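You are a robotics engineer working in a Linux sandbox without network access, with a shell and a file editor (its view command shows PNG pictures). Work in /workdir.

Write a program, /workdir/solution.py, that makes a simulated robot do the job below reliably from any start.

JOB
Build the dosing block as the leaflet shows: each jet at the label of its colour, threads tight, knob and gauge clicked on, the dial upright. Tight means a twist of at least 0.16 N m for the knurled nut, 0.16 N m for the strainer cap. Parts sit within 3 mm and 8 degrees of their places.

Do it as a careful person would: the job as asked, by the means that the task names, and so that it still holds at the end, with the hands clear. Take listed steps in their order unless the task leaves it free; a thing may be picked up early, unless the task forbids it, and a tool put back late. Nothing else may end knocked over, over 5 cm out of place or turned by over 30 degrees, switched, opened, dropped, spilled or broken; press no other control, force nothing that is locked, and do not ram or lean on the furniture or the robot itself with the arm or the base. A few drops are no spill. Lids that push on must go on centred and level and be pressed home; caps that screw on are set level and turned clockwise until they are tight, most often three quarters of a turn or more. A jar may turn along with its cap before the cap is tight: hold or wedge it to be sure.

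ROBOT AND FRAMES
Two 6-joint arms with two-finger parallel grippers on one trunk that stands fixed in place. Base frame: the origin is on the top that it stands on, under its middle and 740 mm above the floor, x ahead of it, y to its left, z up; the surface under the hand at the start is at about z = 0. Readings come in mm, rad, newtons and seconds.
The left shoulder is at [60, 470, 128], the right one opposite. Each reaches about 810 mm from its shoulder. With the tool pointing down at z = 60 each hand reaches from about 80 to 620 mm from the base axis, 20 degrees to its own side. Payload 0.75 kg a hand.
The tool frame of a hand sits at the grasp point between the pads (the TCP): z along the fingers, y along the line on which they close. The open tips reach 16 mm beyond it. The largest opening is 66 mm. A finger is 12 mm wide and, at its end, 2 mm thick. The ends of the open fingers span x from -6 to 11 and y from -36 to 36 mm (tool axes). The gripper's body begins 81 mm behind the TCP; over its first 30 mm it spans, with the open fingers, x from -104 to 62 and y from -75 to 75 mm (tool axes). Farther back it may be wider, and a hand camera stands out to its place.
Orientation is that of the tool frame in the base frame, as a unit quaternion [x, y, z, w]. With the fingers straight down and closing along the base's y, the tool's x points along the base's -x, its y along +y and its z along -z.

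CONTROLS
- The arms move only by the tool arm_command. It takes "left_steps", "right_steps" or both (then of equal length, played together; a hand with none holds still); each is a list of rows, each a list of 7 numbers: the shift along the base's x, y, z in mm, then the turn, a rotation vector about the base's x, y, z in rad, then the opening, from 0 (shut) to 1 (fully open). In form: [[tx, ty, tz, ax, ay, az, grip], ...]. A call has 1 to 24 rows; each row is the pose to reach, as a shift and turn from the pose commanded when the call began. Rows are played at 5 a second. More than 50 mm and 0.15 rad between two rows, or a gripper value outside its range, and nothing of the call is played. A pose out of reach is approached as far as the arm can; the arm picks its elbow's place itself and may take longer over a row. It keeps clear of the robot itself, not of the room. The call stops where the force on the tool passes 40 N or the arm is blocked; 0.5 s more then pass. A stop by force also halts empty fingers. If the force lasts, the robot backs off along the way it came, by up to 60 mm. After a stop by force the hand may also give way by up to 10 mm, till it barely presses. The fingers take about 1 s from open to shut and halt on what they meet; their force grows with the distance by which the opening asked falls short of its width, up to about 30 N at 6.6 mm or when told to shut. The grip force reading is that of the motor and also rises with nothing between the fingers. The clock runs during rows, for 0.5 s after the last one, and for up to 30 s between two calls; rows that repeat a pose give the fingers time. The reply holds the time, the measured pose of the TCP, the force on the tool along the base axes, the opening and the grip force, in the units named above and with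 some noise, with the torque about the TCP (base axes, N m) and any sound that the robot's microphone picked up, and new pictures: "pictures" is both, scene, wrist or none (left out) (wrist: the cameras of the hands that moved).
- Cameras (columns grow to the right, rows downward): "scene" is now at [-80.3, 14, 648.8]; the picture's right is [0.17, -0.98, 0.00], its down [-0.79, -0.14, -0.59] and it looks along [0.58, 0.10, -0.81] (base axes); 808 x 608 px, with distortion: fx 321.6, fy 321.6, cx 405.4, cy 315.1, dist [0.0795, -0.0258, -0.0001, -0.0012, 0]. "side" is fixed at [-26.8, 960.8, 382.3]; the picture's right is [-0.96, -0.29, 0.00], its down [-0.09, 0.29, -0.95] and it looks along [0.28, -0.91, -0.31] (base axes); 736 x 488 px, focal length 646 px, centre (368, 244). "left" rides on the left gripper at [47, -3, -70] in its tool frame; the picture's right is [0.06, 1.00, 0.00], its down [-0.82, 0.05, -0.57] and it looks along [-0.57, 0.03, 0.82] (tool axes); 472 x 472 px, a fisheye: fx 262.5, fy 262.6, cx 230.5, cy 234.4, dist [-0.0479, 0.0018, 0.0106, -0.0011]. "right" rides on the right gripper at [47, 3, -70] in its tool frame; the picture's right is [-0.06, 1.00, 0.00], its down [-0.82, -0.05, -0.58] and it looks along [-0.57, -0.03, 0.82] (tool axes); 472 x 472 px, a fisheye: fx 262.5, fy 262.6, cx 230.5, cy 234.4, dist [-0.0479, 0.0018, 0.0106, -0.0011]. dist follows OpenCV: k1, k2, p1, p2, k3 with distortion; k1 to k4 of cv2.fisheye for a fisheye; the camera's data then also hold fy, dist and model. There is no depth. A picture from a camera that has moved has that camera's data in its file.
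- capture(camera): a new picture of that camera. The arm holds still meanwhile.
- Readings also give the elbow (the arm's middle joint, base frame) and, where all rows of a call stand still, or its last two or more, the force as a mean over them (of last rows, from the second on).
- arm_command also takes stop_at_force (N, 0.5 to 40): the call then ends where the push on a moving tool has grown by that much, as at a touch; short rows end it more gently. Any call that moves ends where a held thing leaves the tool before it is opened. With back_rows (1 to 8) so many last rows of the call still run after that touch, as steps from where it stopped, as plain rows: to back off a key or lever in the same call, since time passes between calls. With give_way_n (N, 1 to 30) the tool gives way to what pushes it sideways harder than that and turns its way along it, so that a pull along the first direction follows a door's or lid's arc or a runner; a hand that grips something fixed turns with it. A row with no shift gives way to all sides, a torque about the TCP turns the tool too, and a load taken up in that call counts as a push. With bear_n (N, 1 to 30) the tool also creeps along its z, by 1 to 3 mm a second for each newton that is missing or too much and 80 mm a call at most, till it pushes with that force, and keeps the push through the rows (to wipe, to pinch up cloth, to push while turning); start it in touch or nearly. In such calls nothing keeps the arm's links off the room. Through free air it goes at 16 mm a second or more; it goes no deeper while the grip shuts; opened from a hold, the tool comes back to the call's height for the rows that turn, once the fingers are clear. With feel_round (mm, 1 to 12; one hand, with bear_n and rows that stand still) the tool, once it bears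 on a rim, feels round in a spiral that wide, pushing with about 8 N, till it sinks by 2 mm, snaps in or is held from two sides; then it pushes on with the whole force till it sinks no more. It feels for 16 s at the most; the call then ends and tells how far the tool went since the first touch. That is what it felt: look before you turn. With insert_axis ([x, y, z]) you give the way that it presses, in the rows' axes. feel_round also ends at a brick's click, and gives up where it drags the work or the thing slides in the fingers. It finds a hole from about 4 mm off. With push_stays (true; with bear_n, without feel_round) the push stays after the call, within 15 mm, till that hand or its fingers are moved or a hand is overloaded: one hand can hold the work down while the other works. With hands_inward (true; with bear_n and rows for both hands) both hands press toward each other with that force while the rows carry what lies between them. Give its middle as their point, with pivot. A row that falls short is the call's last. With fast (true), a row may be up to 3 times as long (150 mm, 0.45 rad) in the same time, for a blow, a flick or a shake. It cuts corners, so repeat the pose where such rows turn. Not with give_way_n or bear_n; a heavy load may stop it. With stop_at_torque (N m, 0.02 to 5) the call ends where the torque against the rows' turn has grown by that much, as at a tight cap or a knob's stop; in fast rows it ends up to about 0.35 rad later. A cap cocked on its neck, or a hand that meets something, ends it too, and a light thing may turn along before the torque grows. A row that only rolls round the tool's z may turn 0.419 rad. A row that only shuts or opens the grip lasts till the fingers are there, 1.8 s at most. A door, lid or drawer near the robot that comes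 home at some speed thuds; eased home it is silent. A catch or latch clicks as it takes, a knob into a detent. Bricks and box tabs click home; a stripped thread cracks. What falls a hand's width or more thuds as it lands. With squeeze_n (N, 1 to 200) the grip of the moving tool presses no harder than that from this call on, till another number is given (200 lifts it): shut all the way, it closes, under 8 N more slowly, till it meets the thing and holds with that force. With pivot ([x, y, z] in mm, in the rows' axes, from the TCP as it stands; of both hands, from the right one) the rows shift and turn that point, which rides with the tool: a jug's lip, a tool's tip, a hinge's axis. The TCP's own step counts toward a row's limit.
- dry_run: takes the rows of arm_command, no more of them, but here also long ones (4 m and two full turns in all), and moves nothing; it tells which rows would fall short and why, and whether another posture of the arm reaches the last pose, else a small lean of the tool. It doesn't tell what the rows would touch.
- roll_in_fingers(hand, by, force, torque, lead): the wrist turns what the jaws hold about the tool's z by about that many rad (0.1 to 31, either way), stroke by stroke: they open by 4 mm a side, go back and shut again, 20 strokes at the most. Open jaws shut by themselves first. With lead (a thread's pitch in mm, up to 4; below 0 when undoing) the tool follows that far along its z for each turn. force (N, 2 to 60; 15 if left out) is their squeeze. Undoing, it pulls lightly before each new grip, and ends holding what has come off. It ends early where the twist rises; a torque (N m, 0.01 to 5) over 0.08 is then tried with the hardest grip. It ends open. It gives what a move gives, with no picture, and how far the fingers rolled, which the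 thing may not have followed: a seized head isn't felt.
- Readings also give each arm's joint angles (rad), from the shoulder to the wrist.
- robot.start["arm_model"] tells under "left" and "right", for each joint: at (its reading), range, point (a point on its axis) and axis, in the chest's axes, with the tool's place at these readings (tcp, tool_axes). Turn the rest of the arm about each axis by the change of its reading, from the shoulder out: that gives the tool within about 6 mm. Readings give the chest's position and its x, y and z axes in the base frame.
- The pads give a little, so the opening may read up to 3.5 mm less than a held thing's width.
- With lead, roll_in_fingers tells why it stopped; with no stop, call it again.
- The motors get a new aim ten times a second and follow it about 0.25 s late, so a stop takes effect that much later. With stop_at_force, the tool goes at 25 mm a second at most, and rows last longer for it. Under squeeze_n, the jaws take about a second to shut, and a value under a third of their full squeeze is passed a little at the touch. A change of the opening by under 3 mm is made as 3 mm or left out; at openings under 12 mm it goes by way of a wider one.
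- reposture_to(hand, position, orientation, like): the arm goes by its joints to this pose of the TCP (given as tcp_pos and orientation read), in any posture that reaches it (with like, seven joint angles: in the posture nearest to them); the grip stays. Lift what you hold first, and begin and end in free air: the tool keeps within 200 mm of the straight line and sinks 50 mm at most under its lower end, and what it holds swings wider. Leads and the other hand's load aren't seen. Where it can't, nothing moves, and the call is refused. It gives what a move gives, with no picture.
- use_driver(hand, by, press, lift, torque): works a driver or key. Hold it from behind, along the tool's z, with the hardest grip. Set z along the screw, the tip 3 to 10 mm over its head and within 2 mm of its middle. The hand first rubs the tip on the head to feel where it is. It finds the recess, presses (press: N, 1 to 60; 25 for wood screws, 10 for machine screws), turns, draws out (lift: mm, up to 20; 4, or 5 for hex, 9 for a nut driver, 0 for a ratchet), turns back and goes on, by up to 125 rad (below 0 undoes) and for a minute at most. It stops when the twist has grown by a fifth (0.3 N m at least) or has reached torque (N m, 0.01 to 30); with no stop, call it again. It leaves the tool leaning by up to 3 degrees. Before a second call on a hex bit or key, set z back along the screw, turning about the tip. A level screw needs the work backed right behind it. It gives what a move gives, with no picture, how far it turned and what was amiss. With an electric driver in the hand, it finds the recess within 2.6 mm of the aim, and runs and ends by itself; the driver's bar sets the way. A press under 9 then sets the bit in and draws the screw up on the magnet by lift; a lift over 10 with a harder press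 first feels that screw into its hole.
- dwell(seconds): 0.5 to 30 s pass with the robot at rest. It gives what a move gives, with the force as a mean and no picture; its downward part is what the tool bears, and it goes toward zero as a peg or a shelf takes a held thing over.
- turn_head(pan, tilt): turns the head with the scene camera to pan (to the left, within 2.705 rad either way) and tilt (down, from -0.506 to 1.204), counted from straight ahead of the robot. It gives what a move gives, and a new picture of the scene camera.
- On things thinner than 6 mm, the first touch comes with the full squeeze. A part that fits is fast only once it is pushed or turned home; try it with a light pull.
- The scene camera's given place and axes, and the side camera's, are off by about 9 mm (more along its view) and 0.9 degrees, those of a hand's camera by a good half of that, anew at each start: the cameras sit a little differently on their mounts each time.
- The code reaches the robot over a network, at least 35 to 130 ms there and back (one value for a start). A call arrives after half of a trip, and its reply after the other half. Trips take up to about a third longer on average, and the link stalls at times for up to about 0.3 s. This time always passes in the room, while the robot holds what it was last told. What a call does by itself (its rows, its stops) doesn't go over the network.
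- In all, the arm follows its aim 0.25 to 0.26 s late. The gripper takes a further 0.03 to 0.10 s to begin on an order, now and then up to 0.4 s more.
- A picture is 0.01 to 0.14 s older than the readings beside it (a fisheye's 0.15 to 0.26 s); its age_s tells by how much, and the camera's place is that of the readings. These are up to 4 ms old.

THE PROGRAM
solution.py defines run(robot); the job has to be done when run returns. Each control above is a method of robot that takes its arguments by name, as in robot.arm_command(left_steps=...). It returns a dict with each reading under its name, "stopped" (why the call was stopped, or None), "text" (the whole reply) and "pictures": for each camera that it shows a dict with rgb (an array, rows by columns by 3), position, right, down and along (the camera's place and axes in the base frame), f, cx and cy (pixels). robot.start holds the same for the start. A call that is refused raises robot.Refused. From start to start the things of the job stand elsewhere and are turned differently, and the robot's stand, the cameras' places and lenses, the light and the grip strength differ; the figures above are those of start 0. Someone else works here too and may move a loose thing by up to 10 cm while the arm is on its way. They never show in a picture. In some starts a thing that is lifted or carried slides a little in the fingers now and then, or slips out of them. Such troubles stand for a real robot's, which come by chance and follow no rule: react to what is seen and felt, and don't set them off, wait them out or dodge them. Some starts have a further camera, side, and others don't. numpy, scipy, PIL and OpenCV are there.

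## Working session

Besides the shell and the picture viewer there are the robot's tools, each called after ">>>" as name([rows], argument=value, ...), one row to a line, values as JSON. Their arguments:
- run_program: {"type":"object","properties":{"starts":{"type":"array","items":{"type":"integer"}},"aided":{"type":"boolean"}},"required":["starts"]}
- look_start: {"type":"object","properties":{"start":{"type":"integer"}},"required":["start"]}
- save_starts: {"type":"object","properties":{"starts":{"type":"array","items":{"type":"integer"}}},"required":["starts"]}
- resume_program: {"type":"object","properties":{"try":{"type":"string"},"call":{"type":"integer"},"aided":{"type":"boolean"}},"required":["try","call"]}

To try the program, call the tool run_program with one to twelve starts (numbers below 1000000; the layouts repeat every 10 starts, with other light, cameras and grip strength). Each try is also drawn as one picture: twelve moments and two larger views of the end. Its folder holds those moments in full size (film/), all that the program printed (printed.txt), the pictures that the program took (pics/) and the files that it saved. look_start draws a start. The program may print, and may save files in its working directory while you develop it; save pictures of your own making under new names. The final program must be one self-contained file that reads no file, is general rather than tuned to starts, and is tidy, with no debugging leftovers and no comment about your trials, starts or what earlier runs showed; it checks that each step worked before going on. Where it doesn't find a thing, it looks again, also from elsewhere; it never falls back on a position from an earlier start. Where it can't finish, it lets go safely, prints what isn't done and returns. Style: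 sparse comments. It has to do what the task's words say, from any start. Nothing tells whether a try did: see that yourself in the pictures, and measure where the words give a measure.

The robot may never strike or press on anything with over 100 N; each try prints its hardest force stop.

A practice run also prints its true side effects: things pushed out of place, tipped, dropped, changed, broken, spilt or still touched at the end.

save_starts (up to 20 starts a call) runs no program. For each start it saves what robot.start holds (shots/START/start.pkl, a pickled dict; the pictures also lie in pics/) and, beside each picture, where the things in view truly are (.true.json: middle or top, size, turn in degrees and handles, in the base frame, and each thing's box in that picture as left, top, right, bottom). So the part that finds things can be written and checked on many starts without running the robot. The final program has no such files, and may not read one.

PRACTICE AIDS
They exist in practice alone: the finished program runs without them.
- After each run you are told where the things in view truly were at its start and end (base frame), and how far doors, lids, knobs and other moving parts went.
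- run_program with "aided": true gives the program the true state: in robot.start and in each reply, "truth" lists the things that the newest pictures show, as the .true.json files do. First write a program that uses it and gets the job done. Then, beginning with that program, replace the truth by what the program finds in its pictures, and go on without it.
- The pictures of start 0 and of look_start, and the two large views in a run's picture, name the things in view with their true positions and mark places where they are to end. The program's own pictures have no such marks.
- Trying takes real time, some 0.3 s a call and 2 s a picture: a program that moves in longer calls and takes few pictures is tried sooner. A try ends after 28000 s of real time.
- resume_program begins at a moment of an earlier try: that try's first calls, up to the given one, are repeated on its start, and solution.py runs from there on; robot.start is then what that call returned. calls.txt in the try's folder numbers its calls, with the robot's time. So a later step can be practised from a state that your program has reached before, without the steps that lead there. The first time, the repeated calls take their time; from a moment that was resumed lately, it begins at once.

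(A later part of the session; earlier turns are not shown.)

```bash
cd /workdir/dev; wc -l *.py; cat p3_parts.py
```

```text
    10 a6.py
    30 ba0.py
    86 ba1.py
    13 build.py
    47 cam.py
    60 dbg.py
    33 ev.py
    21 fing.py
    43 fing2.py
    25 kin.py
    28 km.py
    28 km2.py
    32 lg.py
  1576 lib.py
   373 p1_vision.py
   334 p2_arm.py
   203 p3_parts.py
   660 p4_job.py
    52 sh1.py
    53 sh2.py
    39 stiff.py
    13 t1.py
     9 t2.py
     9 v1.py
    10 x1.py
    14 x2.py
    25 x3.py
    32 xbase.py
     5 xr.py
     2 xs.py
  3865 total


# ---------------------------------------------------------------- parts

@dataclass(frozen=True)
class Kind:
    """A round part, from its foot up."""
    name: str
    layers: tuple      # radius, bottom, top
    rings: tuple       # further visible circles: radius, height
    hue: tuple         # ranges for the colour of its upper face
    saturation: tuple
    value: tuple       # relative to the surroundings
    face: int          # the layer that has this face
    held: int          # the layer that is gripped
    tips: float        # height of the fingertips when gripping
    bore: float = 0.0  # radius of the opening in its foot
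    leans: tuple = (1.57,)  # tilts at which it can lie

    @property
    def height(self):
        return max([top for _, _, top in self.layers] + [z for _, z in self.rings])

    @property
    def radius(self):
        return max(radius for radius, _, _ in self.layers)

    @property
    def width(self):
        return 2 * self.layers[self.held][0]

    def likeness(self, rgb, level):
        hue, saturation, value = np.moveaxis(cv2.cvtColor(rgb.reshape(-1, 1, 3), cv2.COLOR_RGB2HSV).reshape(rgb.shape), -1, 0)
        hue = (hue + 60) % 360 - 60
        margins = [np.minimum(x - low, high - x) / soft for x, (low, high), soft in
                   ((hue, self.hue, 5), (saturation, self.saturation, 0.08), (value / level, self.value, 0.12))]
        return np.clip(np.min(margins, 0) + 0.5, 0, 1)


ANY, VIVID, PALE, BRIGHT = (-99, 999), (0.3, 9), (-9, 0.2), (1.0, 99)
VALVE = Kind("check valve", ((9.5, 0, 13.7), (12.45, 13.7, 26)), ((6.35, 26),), ANY, PALE, BRIGHT, 1, 1, 16.5, 0.0, (1.5,))
JETS = {colour: Kind(colour + " jet", ((5.5, 0, 6.5), (8.75, 6.5, 17)), ((1.0, 17),), hue, VIVID, ANY, 1, 1, 9.0)
        for colour, hue in (("red", (-30, 12)), ("green", (95, 160)), ("blue", (198, 245)))}
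TAIL = Kind("hose tail", ((12.75, 0, 13), (5.25, 13, 43)), ((3.45, 43),), (26, 48), (0.4, 9), ANY, 0, 1, 17.0, 9.2, (1.57, 1.82))
NUT = Kind("knurled nut", ((19.3, 0, 38),), ((6.9, 38),), ANY, (-9, 0.45), (-9, 0.85), 0, 0, 14.0, 15.5)
STRAINER = Kind("mesh strainer", ((9.85, 0, 40),), ((9.85, 8.5), (9.85, 36.4)), ANY, PALE, BRIGHT, 0, 0, 22.0)
CAP = Kind("strainer cap", ((18.9, 0, 40.8),), ((16.0, 44),), (160, 195), VIVID, ANY, 0, 0, 17.0, 15.6)
KNOB = Kind("flow knob", ((16.9, 0, 18.6),), ((15.1, 21),), (44, 68), (0.4, 9), ANY, 0, 0, 7.0, 4.3)
GAUGE = Kind("gauge", ((4.8, 0, 17.8), (21.95, 17.8, 37.2)), ((20.05, 38), (1.3, 38)), ANY, PALE, BRIGHT, 1, 1, 21.0, 0.0, (1.57, 0.8))
KINDS = [VALVE, *JETS.values(), TAIL, NUT, STRAINER, CAP, KNOB, GAUGE]


class Thing:
    def __init__(self, kind, pose):
        self.kind, self.pose, self.score = kind, pose, 0.0

    @property
    def middle(self):
        return self.pose(self.kind.height / 2 * EZ)

    @property
    def lowest(self):
        rise = self.pose.axis[2]
        return self.pose.p[2] + min(z * rise - radius * np.sqrt(max(0, 1 - rise ** 2))
                                    for radius, *ends in self.kind.layers for z in ends)

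    @property
    def merit(self):
        return self.score - 0.05 * (self.pose.tilt > 0.2) - 0.05 * (self.pose.tilt > 2.9)

    def outline(self, view, others=()):
        eye, parts = self.pose.inv()(view.pose.p), []
        for radius, bottom, top in self.kind.layers:
            parts += [circle(z * EZ, radius, count=int(12 + 1.6 * radius)) for z in (bottom, top)]
            for side in (1, -1) if norm(eye[:2]) > radius else ():
                out = heading(bearing(eye) + side * np.arccos(radius / norm(eye[:2])))
                parts.append(line(radius * out + bottom * EZ, radius * out + top * EZ, out, int(1 + (top - bottom) / 5)))
        parts += [circle(z * EZ, radius, count=int(8 + 2 * radius)) for radius, z in self.kind.rings]
        if self.kind.bore:
            parts.append(circle(np.zeros(3), self.kind.bore, LIGHTER, int(8 + 2 * self.kind.bore)))
        edges = Edges.join(parts).moved(self.pose)
        covered = hidden(edges.points, view.pose.p, self.pose, self.kind.layers, -0.25)
        if eye[2] < self.kind.height:
            covered |= self.pose.inv()(edges.points)[:, 2] > max(self.kind.height, self.kind.layers[-1][2] + 0.2) - 0.1
        for other in others:
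            if other is not self:
                covered |= hidden(edges.points, view.pose.p, other.pose, other.kind.layers, 0.5)
        return edges.only(~covered)

    def fit(self, view, spread, reaches, others=(), basis=np.eye(6)):
        """Moves the thing to where the picture shows it. The reaches are in mm."""
        sharp = view.scale(self.middle)
        match = align(view, self.outline(view, others), self.middle, spread, [max(1.5, mm * sharp) for mm in reaches], basis)
        self.pose, self.score = match.motion * self.pose, match.score * min(1, match.seen / 0.45)
        return match

    def snap(self, view, reach):
        """Shifts the thing level to where its outline matches best."""
        points, along = self.outline(view).data[:, :2].transpose(1, 0, 2)
        uv = view.project(points)
        phase = -np.exp(2j * np.angle((view.project(points + 0.1 * along) - uv) @ [1, 1j]))
        shifts = grid(np.zeros(3), reach, 1.25).reshape(-1, 3)
        moved = uv + (view.project(self.middle + shifts) - view.project(self.middle))[:, None]
        scores = (sample(view.slopes, moved) * np.c_[phase.real, phase.imag]).sum(-1).mean(-1)
        self.pose, self.score = Pose(self.pose.p + shifts[scores.argmax()], self.pose.R), scores.max()

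    def right_way_round(self, view):
        """Whether the end that faces the camera is dark where the bore would be, and only then."""
        kind, eye = self.kind, self.pose.inv()(view.pose.p)
        if kind not in (NUT, CAP, KNOB) or -0.1 * norm(eye) < eye[2] < kind.height + 0.1 * norm(eye):
            return True
        end = (eye[2] > 0) * kind.height * EZ
        inside, rim = (np.median(view.colours(self.pose(circle(end, radius).points)).sum(1))
                       for radius in (0.7 * kind.bore, (kind.bore + kind.radius) / 2))
        return (inside < 0.7 * rim) == (eye[2] < 0)

    def refine(self, view, others):
        if self.pose.tilt < 0.2:
            self.fit(view, (2, 2, 3, 0.03, 0.03, 1e-4), (1.5, 1, 0.7), others)
            if self.kind is GAUGE:
                read_dial(view, self)
        else:
            self.fit(view, (2, 2, 2, 0.05, 0.05, 0.05), (1.5, 1, 0.7), others)

    def colour_share(self, view):
        """How much of its upper face, or of its side if it lies, has its kind's colour."""
        radius, bottom, top = self.kind.layers[self.kind.face]
        if abs(self.pose.axis[2]) > 0.7:
            points = self.pose(circle((top if self.pose.axis[2] > 0 else bottom) * EZ, 0.78 * radius).points)
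        else:
            toward = unit(view.pose.p - self.middle + 100 * EZ)
            toward = unit(toward - self.pose.axis * (toward @ self.pose.axis))
            points = np.array([self.pose(z * EZ) + radius * rot(self.pose.axis * turn) @ toward
                               for z in np.linspace(bottom + 1.5, top - 1.5, 6) for turn in (-0.5, 0, 0.5)])
        rgb = view.colours(points[view.sees(points)]) if view.sees(points).sum() > 8 else np.zeros((1, 3), np.float32)
        glare = 0.4 * (self.kind is TAIL) * (rgb.min(1) > view.level)
        return float(np.maximum(self.kind.likeness(rgb, view.level), glare).mean())


def patches(view, kind, points):
    """How much a round or distinct patch of the kind's colour and size shows at each point of a grid."""
    step, radius = norm(points[0, 1] - points[0, 0]), kind.layers[kind.face][0]
    seen, rgb = view.sees(points).astype(np.float32), view.colours(points)
    offsets = grid(np.zeros(3), step * np.ceil((radius + 7) / step), step) @ [1, 1j, 0]

    def mean(values, inner, outer, weight=1.0):
        ring = ((abs(offsets) >= inner) & (abs(offsets) <= outer)).astype(np.float32)
        return cv2.filter2D(values * seen, -1, ring * weight) / np.maximum(cv2.filter2D(seen, -1, ring), 0.7 * ring.sum())

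    like = kind.likeness(rgb, view.level)
    slope, phase = edge_directions(rgb, 0.003), np.exp(2j * np.angle(offsets))
    roundness = sum(mean(part(slope), radius - 1.2, radius + 1.2, part(phase)) for part in (np.real, np.imag))
    return mean(like, 0.5 * radius, radius) * (roundness + 0.5) - 0.5 * mean(like, radius + 1.5, radius + 7)


def settle(view, kind, place, floor, turns):
    """The thing fitted from the rough place of its coloured layer, for the likeliest of these turns."""
    _, bottom, top = kind.layers[kind.face]
    ray, trials = (place - view.pose.p) / (place - view.pose.p)[2], []
    for R in turns:
        thing = Thing(kind, Pose(R=R))
        patch = thing.pose((bottom + top) / 2 * EZ)
        height = patch[2] - thing.lowest + floor
        thing.pose.p = place + (height - place[2]) * ray - patch
        thing.snap(view, 1.25 * round(4 + 0.4 * kind.radius))
        trials.append(thing)
    trials = sorted(trials, key=lambda trial: -trial.score)[:5]
    for thing in trials:
        level = abs(thing.pose.axis[2]) > 0.99
        thing.fit(view, (2, 2, 2, 1e-4, 1e-4, 1e-4) if level else (2, 2, 2, 0.05, 0.05, 0.15), (3, 2))
        thing.fit(view, (2, 2, 4, 0.03, 0.03, 1e-4) if level else (2, 2, 3, 0.08, 0.08, 0.1), (2, 1.5, 1, 0.7))
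    return trials


def detect(view, kind, centre, half, floor, allowed, fallen=False):
    """The things of this kind that the picture shows round the centre, where it is allowed."""
    def likely(things):
        return [thing for thing in things if thing.merit > 0.58 and -7 < thing.lowest - floor < 12
                and thing.colour_share(view) > 0.42 and thing.right_way_round(view)]

    found = []
    points = grid(np.r_[centre[:2], floor + kind.layers[kind.face][2]], half + 2 * kind.radius, 1.5)
    merit = patches(view, kind, points)
    peaks = (merit == cv2.dilate(merit, np.ones((11, 11)))) & (merit > 0.2)
    places = [p for p in points[peaks][np.argsort(-merit[peaks])] if apart(p, centre) < half and allowed(p)]
    for place in places[:6]:
        trials = likely(settle(view, kind, place, floor, [np.eye(3)]))
        if fallen and not (trials and trials[0].score > 0.75):
            turns = [DOWN] + [rot(heading(spin) * tilt) for spin in SPINS for tilt in kind.leans]
            trials += likely(settle(view, kind, place, floor, turns))
        found += sorted(trials, key=lambda thing: -thing.merit)[:1]
    return found


def read_dial(view, gauge):
    """Turns the gauge's frame so that y points to the dial's top, by its red needle at zero."""
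    turns = np.radians(np.arange(360))
    points = gauge.pose([[r * heading(turn) + GAUGE.height * EZ for turn in turns] for r in np.arange(3, 10, 0.5)])
    red, green, _ = np.moveaxis(view.colours(points), -1, 0)
    redness = ((red - green) * view.sees(points)).mean(0)
    redness = (redness - np.median(redness) - 0.4 * (redness.max() - np.median(redness))).clip(0)
    needle = np.angle((redness * np.exp(1j * turns)).sum())
    gauge.pose = gauge.pose * Pose(R=rot((needle - np.radians(130 + 90)) * EZ))
```

```bash
cd /workdir/dev; cat p4_job.py
```

```text
# ---------------------------------------------------------------- the bench

TABLE = 2.0


def hand_points(gap):
    """Points on the outside of the fingers and of the hand's body, in the tool's frame."""
    fingers = [finger_hull(gap, side, np.arange(0, 61, 6)) for side in (1, -1)]
    boxes = (((40, 62), (-18, 18), -72), ((-104, -40), (-25, 25), -85), ((-40, 40), (-75, 75), -81))
    faces = [[[x, y, z] for x in np.linspace(*xs, 5) for y in np.linspace(*ys, 7)] for xs, ys, z in boxes]
    return np.concatenate(fingers), np.concatenate(faces)


def distance_to(points, pose, layers):
    local = pose.inv()(points)
    across = np.linalg.norm(local[..., :2], axis=-1)
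    return np.min([np.hypot((across - radius).clip(0), np.maximum(bottom - local[..., 2], local[..., 2] - top).clip(0))
                   for radius, bottom, top in layers], 0)


def clutter(view, points):
    """How sharply the picture's colour changes at these points: a tray's rim or an unknown thing."""
    around = points[..., None, :] + 1.2 * np.array([EX, -EX, EY, -EY])
    colours = view.colours(around)
    change = abs(colours[..., ::2, :] - colours[..., 1::2, :]).sum((-1, -2)) / (colours.sum(-1).mean(-1) + 60)
    return change * view.sees(around).all(-1)


def cheapest(options):
    return min(options, key=lambda option: option[0], default=(np.inf, None))


class Bench:
    """What is where."""

    def __init__(self, block, arms):
        self.block = block
        self.robot_parts = [(Pose(arm.chain.shoulder * [1, 1, 0]), [(85, 0, 200)]) for arm in arms] + [(Pose(), [(60, 0, 700)])]
        self.loose, self.done, self.views, self.misses = [], [], [], []

    @property
    def fitted(self):
        return [Thing(step.kind, self.block.pose * pose) for step, pose in self.done]

    def beyond_block(self, point):
        return float(np.max(abs(self.block.pose.inv()(point)[:2]) - [125, 78]))

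    def forget(self, thing):
        self.loose = [other for other in self.loose if other is not thing]

    def observe(self, view, centre, half, sought=None):
        """Notes the loose things that the picture shows. The sought kind may lie anyhow, also on the block."""
        def on_table(point):
            return self.beyond_block(point) > 0 and apart(point, view.pose.p) < 1.5 * view.pose.p[2]

        def on_block(point):
            return self.beyond_block(point) <= -10 and all(apart(point, thing.middle) > 20 for thing in self.fitted)

        found = [thing for kind in KINDS for thing in detect(view, kind, centre, half, TABLE, on_table, kind is sought)]
        if sought:
            found += detect(view, sought, centre, half, self.block.pose(DECK * EZ)[2], on_block, True)
        fresh = []
        for thing in sorted(found, key=lambda thing: -thing.merit):
            def distinct(other):
                return apart(other.middle, thing.middle) > 0.8 * (other.kind.radius + thing.kind.radius)

            if all(map(distinct, fresh)) and sum(apart(miss, thing.middle) < 12 for miss in self.misses) < 3:
                fresh.append(thing)
                self.loose = [*filter(distinct, self.loose), thing]
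        say(" observed", [(t.kind.name, *t.middle.round().astype(int).tolist(), round(t.score, 2), round(t.pose.tilt, 1)) for t in fresh])  #D
        return fresh

    def see_block(self, view, held=()):
        """Refines the block's pose. Tells whether the picture shows it there."""
        start, sharp = self.block.pose, view.scale(self.block.pose(DECK * EZ))
        for reaches in ((4, 3, 2, 1.5), (2, 1.5, 1.5)):
            match = align(view, self.block.outline(view, [*self.fitted, *held]), view.pose.p * [1, 1, 0] + DECK * EZ,
                          (3, 3, 3, 0.01, 0.01, 0.02), [max(1.5, mm * sharp) for mm in reaches])
            self.block.pose = match.motion * self.block.pose
        say("block", match.score, match.seen, self.block.pose.minus(start) * [1, 1, 1, 57.3, 57.3, 57.3])  #D
        remember(block=self.block.pose)  #D
        if match.score < 0.5:
            self.block.pose = start
        return match.score >= 0.5

    def clearance(self, tool, gap, but=None):
        """The least distance between the hand and anything known."""
        fingers, body = map(tool, hand_points(gap))
        points = np.r_[fingers, body]
        solids = [(thing.pose, thing.kind.layers) for thing in self.loose + self.fitted
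                  if thing is not but and norm(thing.pose.p - tool.p) < 220]
        solids += [(self.block.pose * pose, layers) for pose, layers in BOSSES] + self.robot_parts
        block = np.linalg.norm((abs(self.block.pose.inv()(points)) - [113, 67, DECK]).clip(0), axis=1)
        return min(body[:, 2].min() - 8, block.min(), *(distance_to(points, *solid).min() for solid in solids))

    def free_spots(self, near):
        """Bare, flat places on the table, the best first."""
        points = grid(np.array([250.0, near[1], 1]), 220, 2.5)
        disc = cv2.getStructuringElement(cv2.MORPH_ELLIPSE, (29, 29))
        rough = np.min([cv2.dilate(cv2.blur(np.where(view.sees(points), clutter(view, points), 1), (2, 2)), disc)
                        for view in self.views], 0)
        options = []
        for point, roughness in zip(points[::5, ::5].reshape(-1, 3), rough[::5, ::5].ravel()):
            room = min(self.beyond_block(point) + 15, norm(point) - 75, 470 - point[0],
                       *(apart(thing.middle, point) - thing.kind.radius for thing in self.loose))
            if room > 45 and roughness < 0.3:
                options.append((20 * max(roughness, 0.05) + apart(point, near) / 400 - min(room, 75) / 30, point))
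        spots = []
        for cost, point in sorted(options, key=lambda option: option[0]):
            if all(apart(point, spot) > 30 for _, spot in spots):
                spots.append((cost, point))
        return spots


# ---------------------------------------------------------------- picking up and putting down

def askew(held):
    """The angle between a held part's axis and the fingers."""
    return np.pi - held.tilt


def grasps(thing):
    """Tool poses in which the fingers close on the thing's held layer."""
    kind, tilt = thing.kind, thing.pose.tilt
    if tilt < 0.2:
        for yaw in SPINS:
            R = rot(yaw * EZ) @ DOWN
            yield Pose(thing.pose(kind.tips * EZ) - R @ [0 if kind in (NUT, CAP) else PAD, 0, TIP], R)
        return
    _, bottom, top = kind.layers[kind.held]
    middle = thing.pose((bottom + top) / 2 * EZ if kind is not TAIL else 20 * EZ)
    for yaw in SPINS[::2] if tilt > 2.9 else bearing(thing.pose.axis) + np.array([0, np.pi]):
        for lean in (0, 0.35, -0.35, 0.7, -0.7, 0.8, -0.8, 0.9, -0.9):
            R = rot(yaw * EZ) @ rot(lean * EY) @ DOWN
            room = middle[2] - thing.lowest - 2 - (TIP_FRONT - PAD) * abs(np.sin(lean))
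            yield Pose(middle - R @ [PAD, 0, TIP - min(8, room / np.cos(lean))], R)


class Hand(Arm):
    """An arm that finds, grips and stands things on the bench."""

    bench = load = None

    def survey(self, turn, reach, sought=None):
        turn *= -np.sign(self.chain.shoulder[1])
        self.look_down(self.chain.shoulder + reach * heading(turn), turn, sought)

    def look_down(self, point, yaw, sought=None):
        pose = self.leaned(Pose([point[0], point[1], 190], rot(yaw * EZ) @ DOWN))
        if pose is not None:
            self.open()
            self.travel(pose)
            view = self.look()
            self.bench.views = [*self.bench.views[-11:], view]
            self.bench.observe(view, view.pose.p * [1, 1, 0], 250, sought)

    def grasp_for(self, thing, view=None, extra=None):
        """The cost and the tool's pose of the best grasp."""
        kind, gap, options = thing.kind, thing.kind.width + 14, []
        for tool in grasps(thing):
            joints = self.solve(tool)
            if joints is None:
                continue
            held, room = tool.inv() * thing.pose, self.bench.clearance(tool, gap, thing)
            cost = 0.1 * abs(joints[5]) + 0.05 * abs(joints[5] - self.joints[5]) + 0.4 * max(0, 9 - room) + 5 * (room < 2)
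            if thing.pose.tilt >= 0.2:
                cost += askew(held) + 4 * (askew(held) > 0.8) + 1.5 * (np.pi - tool.tilt) * (thing.pose.tilt < 2.2 and askew(held) > 0.8)
            if view is not None:
                low = tool(np.concatenate([hand_points(width)[0] for width in np.arange(kind.width + 2, gap + 3, 3)]))
                low = low[low[:, 2] < 17] * [1, 1, 0] + 9 * EZ
                if len(low):
                    cost += 4 * np.mean(clutter(view, low) * ~hidden(low, view.pose.p, thing.pose, kind.layers, 2))
            options.append((cost + (extra(held) if extra else 0), tool))
        return cheapest(options)

    def inspect(self, thing, extra=None):
        """Looks at a loose thing from close above. Returns it as seen, and its grasp."""
        kind, tool = thing.kind, self.grasp_for(thing)[1]
        for attempt in range(4):
            hover = Pose(thing.middle + (kind.height / 2 + 48) * EZ, swing(tool.axis, -EZ) @ tool.R)
            self.open()
            self.travel(self.leaned(hover) or hover, hover.p[2] if apart(hover.p, self.pose.p) < 15 else CRUISE)
            view = self.look()
            self.bench.forget(thing)
            seen = [other for other in self.bench.observe(view, thing.middle, 120, kind) if other.kind is kind]
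            if not seen:
                break
            thing = min(seen, key=lambda other: apart(other.middle, thing.middle))
            thing.refine(view, self.bench.loose)
            tool = self.grasp_for(thing, view, extra)[1]
            say("seen", kind.name, thing.pose.p, thing.pose.tilt * 57.3, thing.score, bearing(thing.pose.R[:, 0]) * 57.3)  #D
            remember(things=[(kind.name, thing.pose)])  #D
            if tool is None:
                break
            if apart(thing.middle, self.pose.p) < 14 and (attempt > 1 or abs(tool.minus(self.pose)[5]) < 0.6):
                return thing, tool
        raise Trouble(f"the {kind.name} is not where it was seen")

    def pick(self, thing, tool):
        """Grips and lifts the thing."""
        kind = thing.kind
        if np.pi - tool.tilt > 0.2:
            self.travel(tool.up(kind.radius + 20), tool.p[2] + 80)
            before = thing.middle
            thing.fit(self.look(), (2, 2, 1, 0.02, 0.02, 0.05), (3, 2, 1.5, 1))
            say("leaned look", thing.score, thing.middle - before, askew(tool.inv() * thing.pose) * 57.3)  #D
            remember(things=[(kind.name, thing.pose)])  #D
            tool = Pose(tool.p + (thing.middle - before) * (thing.score > 0.5), tool.R)
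        self.set_gap(kind.width + 14 - 6 * any(apart(miss, thing.middle) < 12 for miss in self.bench.misses))
        self.approach(tool, np.array([PAD, 0, TIP]))
        self.relax()
        self.bench.forget(thing)
        held = self.pose.inv() * thing.pose
        short = self.pose.p[2] - tool.p[2]
        if short < 5:
            self.set_gap(0)
        say("gripped", self.gap, held.p, "short", short)  #D
        if short >= 5 or not -4.5 < self.gap - kind.width < 2.5:
            self.bench.misses.append(thing.middle)
            self.bench.loose.append(thing)
            raise Trouble(f"the fingers missed the {kind.name}")
        self.load = Thing(kind, Pose([held.p[0], 0, held.p[2]], swing(held.axis, unit(held.axis * [1, 0, 1])) @ held.R))
        self.move(self.pose.up(45), 12)

    def holds(self):
        return self.load is not None and self.gap > self.load.kind.width - 5

    def see_load(self):
        """Refines the held thing's pose in the hand. Returns the picture."""
        view = self.look()
        if not self.holds():
            raise Trouble(f"the {self.load.kind.name} slipped out of the fingers")
        kind, before, in_hand, trials = self.load.kind, self.load.pose, view.at(self.mount), []
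        for tilt, drop in ((0.03 * (kind.height / 40) ** 2, 0), (0.15, 0), (0.1, 7), (0.1, 14)):
            trial = Thing(kind, Pose(before.p + drop * EZ, before.R))
            trial.fit(in_hand, (2, 0.7, 3, 0.01, tilt, 1e-4), (4, 3, 2, 1.5))
            trial.fit(in_hand, (1, 0.5, 1.5, 0.005, tilt / 2, 1e-4), (1, 0.7, 0.5))
            trials.append((-trial.score - 0.1 * (not trials), trial))
        self.load = cheapest(trials)[1]
        if kind is GAUGE and askew(before) < 0.5:
            read_dial(in_hand, self.load)
        say("held", [round(t.score, 2) for _, t in trials], self.load.pose.p, "moved", self.load.pose.minus(before) * [1, 1, 1, 57.3, 57.3, 57.3], "axis", self.load.pose.axis * 57.3)  #D
        remember(things=[(kind.name, self.pose * self.load.pose)])  #D
        return view

    def release(self):
        self.relax()
        thing = Thing(self.load.kind, self.pose * self.load.pose)
        self.set_gap(thing.kind.width + 13)
        self.load = None
        self.move(self.pose.up(50), 12)
        return thing

    def resting_poses(self, spot):
        """Poses for the held thing on that spot: standing if the hand can do that, else lying."""
        held = self.load.pose
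        for spin in SPINS:
            if askew(held) < 0.9:
                yield Pose(spot, rot(spin * EZ))
            else:
                R = rot(spin * EZ) @ DOWN @ held.R
                thing = Thing(self.load.kind, Pose(R=swing(R[:, 2], unit(R[:, 2] * [1, 1, 0])) @ R))
                yield Pose(spot - thing.middle * [1, 1, 0] - thing.lowest * EZ, thing.pose.R)

    def resting_place(self, taker):
        """Where to put the held thing so that the taker can grip it well."""
        kind, options = self.load.kind, []
        near = np.array([200.0, 0, 0]) if taker is not self else (self.pose.p + [200, 0, 0]) / 2
        for rank, spot in self.bench.free_spots(near):
            here = []
            for goal in self.resting_poses(spot):
                tool = goal * self.load.pose.inv()
                joints = self.solve(tool)
                if joints is not None and self.solve(tool.up(40)) is not None:
                    room = self.bench.clearance(tool, kind.width + 14)
                    here.append((rank + 0.1 * abs(joints[5]) + 0.4 * max(0, 12 - room) + 9 * (room < 2), goal))
            here = here[::2] if askew(self.load.pose) >= 0.9 else sorted(here, key=lambda option: option[0])[:1]
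            options += [(cost + taker.grasp_for(Thing(kind, goal))[0], goal) for cost, goal in here]
            if rank + 1.0 > cheapest(options)[0] or len(options) > 80:
                break
        cost, goal = cheapest(options)
        if cost == np.inf:
            raise Trouble("there is no free place on the table")
        say("spot", goal.p, goal.axis, cost)  #D
        return goal

    def put_down(self, taker):
        for _ in range(3):
            goal = self.resting_place(taker)
            hover = goal.up(35) * self.load.pose.inv()
            self.travel(self.leaned(hover) or hover)
            view = self.see_load()
            carried = Thing(self.load.kind, self.pose * self.load.pose)
< truncated lines 296-351 >
...ench, self.steps, self.last_seen = None, [], None

    @property
    def block(self):
        return self.bench.block

    def use(self, hand):
        for other in self.hands:
            if other is not hand:
                other.park()
        return hand

    # ------------------------------------------------------------ finding

    def spot_block(self, fresh):
        """The block as the head's camera shows it."""
        if not fresh:
            score, block = find_block(View(self.robot.start["pictures"]["scene"]), np.array([300.0, 0, 0]), 260)
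            if score > 0.6:
                return block
        for hand in self.hands:
            hand.park()
        for pan in (0.2, -0.3, 0.6):
            picture = self.robot.turn_head(pan=pan, tilt=1.0)["pictures"]["scene"]
            score, block = find_block(View(picture), np.array([300.0, 0, 0]), 300)
            if score > 0.5:
                return block
        raise Trouble("the dosing block is not to be seen")

    def prepare(self, fresh):
        block = self.spot_block(fresh)
        self.bench, self.steps = Bench(block, self.hands), plan(block.colours)
        self.hands.sort(key=lambda hand: norm(hand.chain.shoulder - block.pose.p))
        for hand in self.hands:
            hand.bench = self.bench
            calibrate(self.use(hand), block, known=hand is not self.hands[0])
            for turn, reach in ((0.6, 450), (0.8, 290), (0.1, 320)):
                hand.survey(turn, reach)
        say("loose", [(t.kind.name, *t.pose.p.round().astype(int).tolist()) for t in self.bench.loose])  #D

    def find_block_again(self, hand):
        last = self.block.pose
        for yaw, height in ((0, 240), (1.6, 240), (-1.6, 280)):
            yaw += bearing(last.p - hand.chain.shoulder)
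            hand.travel(hand.leaned(Pose(last.p * [1, 1, 0] + height * EZ, rot(yaw * EZ) @ DOWN), 1.0) or hand.pose)
            view = hand.look()
            _, block = find_block(view, last.p, 130, colours=self.block.colours)
            if block is not None:
                self.block.pose = Pose([*block.pose.p[:2], last.p[2]], rot(bearing(block.pose.R[:, 0]) * EZ))
                if self.bench.see_block(view):
                    return
            self.block.pose = last
        raise Trouble("the dosing block is not to be seen")

    def search(self, kind):
        """Looks round more and more widely, and pauses after each look."""
        yield
        for point in [] if self.last_seen is None else [self.last_seen]:
            hand = self.use(min(self.hands, key=lambda hand: norm(hand.chain.shoulder - point)))
            for turn in (0, 2.1, -2.1):
                yield hand.look_down(point, bearing(point - hand.chain.shoulder) + turn, kind)
        for hand in self.hands:
            for turn, reach in ((0.1, 320), (0.6, 450), (0.8, 290), (0.1, 470), (1.1, 450), (-0.5, 380), (1.3, 330), (0.85, 560)):
                yield self.use(hand).survey(turn, reach, kind)

    def find(self, kind):
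        for _ in self.search(kind):
            for thing in sorted((thing for thing in self.bench.loose if thing.kind is kind), key=lambda thing: -thing.merit):
                if any(hand.grasp_for(thing)[1] is not None for hand in self.hands):
                    self.last_seen = thing.middle
                    return thing
        raise Trouble(f"no {kind.name} is to be found within reach")

    def fetch(self, fitter, step):
        """Gets the step's part upright into the fitter's fingers."""
        for _ in range(6):
            for hand in self.hands:
                if hand is fitter and hand.load and askew(hand.load.pose) < 0.2:
                    return
                if hand.load:
                    hand.put_down(fitter)
            thing = self.find(step.kind)
            hand = self.use(min(self.hands, key=lambda hand: hand.grasp_for(thing)[0] + 6 * (hand is not fitter)))
            dial = (lambda held: min(9, self.spin_for(hand, step, held)[0] / 2)) if step.kind is GAUGE and hand is fitter else None
            hand.pick(*hand.inspect(thing, dial))
        raise Trouble(f"the {step.kind.name} cannot be gripped upright")

    # ------------------------------------------------------------ fitting

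    def tool_for(self, step, held, height, spin):
        """The tool's pose with the part's foot at that height over its place."""
        tops = [pose(done.kind.height * EZ) for done, pose in self.bench.done if done.site is step.site]
        middle = (tops[-1] + step.site) / 2 if tops and not step.fastening else step.site
        return self.block.pose * Pose([middle[0], middle[1], height], rot(spin * EZ)) * held.inv()

    def spin_for(self, hand, step, held):
        """The cost and the angle of the part's turn with which the camera sees the block best."""
        options = []
        for spin in [0.0] if step.kind is GAUGE else SPINS:
            tool = self.tool_for(step, held, step.seat, spin)
            joints = hand.solve(tool)
            if joints is not None:
                eye = self.block.pose.inv()(tool(hand.mount.p))
                cost = norm(eye[:2] * [0.6, 1]) / 40 + max(0, abs(joints[5]) - 2.2)
                cost += 0.4 * max(0, 6 - self.bench.clearance(tool.up(3), step.kind.width + 10))
                options.append((cost + (step.fastening == "screw") * max(0, joints[5] - 0.8), spin))
        return cheapest(options)

    def fitter_for(self, step):
        for hand in self.hands:
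            point = self.block.pose([*step.site[:2], step.entry + 40])
            if hand.solve(Pose(point, rot(bearing(point - hand.chain.shoulder) * EZ) @ DOWN)) is not None:
                return hand
        raise Trouble("the block is out of reach")

    def foot(self, hand):
        """The height of the held part's foot on the block."""
        return self.block.pose.inv()(hand.pose(hand.load.pose.p))[2]

    def insert(self, hand, step):
        """Sets the held part into its place, and keeps hold of it."""
        spin = self.spin_for(hand, step, hand.load.pose)[1]
        if spin is None:
            hand.put_down(hand)
            raise Trouble(f"the {step.kind.name} has to be gripped another way")
        hover = self.tool_for(step, hand.load.pose, step.clear + 22, spin)
        hand.travel(hand.leaned(hover) or hover)
        view = hand.see_load()
        held = hand.load.pose
        if hand.load.score < 0.45 or askew(held) > 0.2:
            hand.put_down(hand)
            raise Trouble(f"the {step.kind.name} has shifted in the fingers")
        if not self.bench.see_block(view, [Thing(step.kind, hand.pose * held)]):
            self.find_block_again(hand)
            raise Trouble("the block has been moved")
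        touched = hand.approach(self.tool_for(step, held, step.clear + 3, spin), held.p)
        for height, stride in ((step.entry + 2, 6), (step.entry - 3, 1.5), (step.rest - 6, 3.5)):
            touched = touched or hand.lower(self.tool_for(step, held, height, spin), held.p, stride=stride)
        say("foot", self.block.pose.inv()(hand.pose(held.p)) - [*step.site[:2], step.rest], touched, "drag", hand.drag)  #D
        if touched and hand.holds() and step.rest + 3.5 < self.foot(hand) < step.entry + 4:
            hand.play(np.zeros((4, 6)), bear_n=8, feel_round=3)
            say("felt", self.foot(hand) - step.rest, hand.reply["text"][:200])  #D
        if not touched or not hand.holds() or self.foot(hand) > step.rest + 3.5:
            raise Trouble(f"the {step.kind.name} did not go into its place")

    def stroke(self, hand, turned, twists):
        """Turns the held part on by one stroke of the wrist. Tells whether it became tight."""
        while hand.joints[5] > 0.2 - WRIST_END:
            angle, free = min(0.9, hand.joints[5] + WRIST_END), np.median(twists)
            late = turned + WRIST_END - hand.joints[5] + angle > THREAD
            feed = -LEAD * angle / (2 * np.pi) + np.clip(0.15 * (hand.force[2] - (2.0 if turned else 5.0)), -0.6, 0.6)
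            reply = hand.roll(angle, np.r_[feed * EZ, 0, 0, 0], 0.06 if late else 0.14, stop_at_torque=0.14)
            say(" turn", turned + WRIST_END - hand.joints[5], hand.twist, hand.force, self.foot(hand), hand.pose.axis[:2] * 57.3)  #D
            twists.append(hand.twist)
            nudges = 6 * bool(reply["stopped"])
            while (nudges > 0 or hand.twist > free + 0.1) and hand.joints[5] > -0.25 - WRIST_END:
                before, nudges = hand.twist, nudges - 1
                hand.roll(0.025 if before < free + TIGHT else 0.005)
                say(" nudge", hand.joints[5], hand.twist, hand.force, self.foot(hand))  #D
                if min(before, hand.twist) > free + TIGHT:
                    say("tight", before, hand.twist, free, "turned", turned + WRIST_END - hand.joints[5], "foot", self.foot(hand))  #D
                    return True
        return False

    def screw(self, hand, step):
        """Turns the part tight, stroke by stroke."""
        hand.relax()
        twists, turned = [], 0.0
        part = hand.pose * hand.load.pose
        place = Pose(part(step.kind.tips * EZ) + TIP * EZ, self.block.pose.R @ DOWN)
        while turned < 2.5 * THREAD:
            hand.set_gap(step.kind.width + 13)
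            hand.unwind(WRIST_END, place)
            twists.append(max(0.03, abs(hand.twist)))
            hand.load.pose = hand.pose.inv() * part
            hand.set_gap(0)
            if not hand.holds():
                break
            tight = self.stroke(hand, turned, twists)
            turned += WRIST_END - hand.joints[5]
            if tight:
                early = turned < 2 * WRIST_END
                hand.roll(-turned if early else -0.06)
                if not early:
                    return
                break
            part, place = hand.pose * hand.load.pose, Pose(hand.pose.p, place.R)
        if hand.shift(np.r_[15 * EZ, 0, 0, 0], 2, stop_at_force=10)["stopped"]:
            hand.release()
        raise Trouble(f"the {step.kind.name} does not get tight")

    def press(self, hand, depth):
        """Pushes down till something snaps in, but no deeper than that."""
        start = hand.pose.p[2]
        for _ in range(30):
            if "snap" in hand.sounds or hand.force[2] > 35 or hand.pose.p[2] < start - depth:
                break
            hand.play([[0, 0, -1.5, 0, 0, 0]])
            say(" press", hand.force, hand.pose.p[2] - start, hand.sounds)  #D
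        return "snap" in hand.sounds

    def click(self, hand, step):
        """Pushes the part home: in the grip, and with the shut fingertips if it slides in the grip."""
        snapped = self.press(hand, step.travel + 3)
        hand.release()
        for _ in range(2):
            if not snapped:
                hand.set_gap(0)
                top = self.block.pose([*step.site[:2], step.rest + step.kind.height])
                tool = Pose(top - hand.pose.R @ [PAD, 0, TIP], hand.pose.R)
                if hand.approach(tool.up(4), np.zeros(3)) or hand.lower(tool.up(-6), np.zeros(3), stride=1.5):
                    snapped = self.press(hand, step.travel + 3)
                hand.relax()
                hand.move(hand.pose.up(35), 12)
        if not snapped:
            print(f"the {step.kind.name} was pressed home, but no click was heard")

    def check(self, hand, step):
        """Looks whether the part sits in its place."""
        seat = Pose([*step.site[:2], step.seat])
        hand.open()
        for turn in (0, 1.2, -2.4):
            if turn:
                hand.travel(hand.leaned(Pose(hand.pose.p, rot(turn * EZ) @ hand.pose.R)) or hand.pose, hand.pose.p[2] + 20)
            view = hand.look()
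            if not self.bench.see_block(view, [Thing(step.kind, self.block.pose * seat)]) and turn:
                self.find_block_again(hand)
                view = hand.look()
            thing = Thing(step.kind, self.block.pose * seat)
            thing.fit(view, (1.5, 1.5, 3, 0.03, 0.03, 1e-4), (3, 2, 1.5, 1, 0.7), self.bench.fitted)
            if step.kind is GAUGE:
                read_dial(view, thing)
            pose = self.block.pose.inv() * thing.pose
            off = pose.minus(seat)
            say("PLACED", step.kind.name, thing.score, off * [1, 1, 1, 57.3, 57.3, 57.3])  #D
            remember(things=[(step.kind.name, thing.pose)])  #D
            if thing.score > 0.5 and norm(off[:2]) < 3 and abs(off[2]) < 3 and norm(off[3:]) < 0.13:
                self.bench.done.append((step, pose))
                return
        if step.fastening:
            print(f"the {step.kind.name} is fast, but the pictures do not confirm its place")
            self.bench.done.append((step, seat))
            return
        self.last_seen = self.block.pose(step.site)
        if thing.score > 0.5:
            thing.score = 1.0
            self.bench.loose.append(thing)
        raise Trouble(f"the {step.kind.name} does not sit in its place")

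    def fit(self, step):
        hand = self.fitter_for(step)
        self.fetch(hand, step)
        hand.sounds = ""
        self.insert(self.use(hand), step)
        checkpoint(self)  #D
        if step.fastening == "click":
            self.click(hand, step)
        else:
            if step.fastening == "screw":
                self.screw(hand, step)
            hand.release()
        self.check(hand, step)

    def recover(self):
        """Gets the hands clear of the work, with what they still hold."""
        for hand in self.hands:
            if hand.load:
                hand.set_gap(0)
                if not hand.holds():
                    hand.load, self.last_seen = None, hand.pose.p
            if not hand.load and hand.grip == 0:
                hand.set_gap(hand.gap + 12)
            hand.rise(CRUISE)

    def persist(self, action, tries):
        for attempt in range(tries):
            try:
                if attempt:
                    self.recover()
                return action(attempt)
            except (Trouble, self.robot.Refused) as trouble:
                print(f"attempt {attempt + 1}: {trouble}")
        raise Trouble("gave up")

    def withdraw(self, _):
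        for hand in self.hands:
            if hand.load:
                self.use(hand).put_down(hand)
        for hand in self.hands:
            hand.park()

    def work(self):
        try:
            if not self.bench:  #D
                self.persist(self.prepare, 4)
            for step in self.steps[len(self.bench.done):]:
                checkpoint(self)  #D
                self.persist(lambda _: self.fit(step), 10)
        except Trouble:
            left = [step.kind.name for step in self.steps[len(self.bench.done):]] if self.bench else ["everything"]
            print("not done:", ", ".join(left))
        try:
            self.recover()
            self.persist(self.withdraw, 3)
        except Trouble:
            print("the hands could not be withdrawn")


def run(robot):
    Job(robot).work()
```

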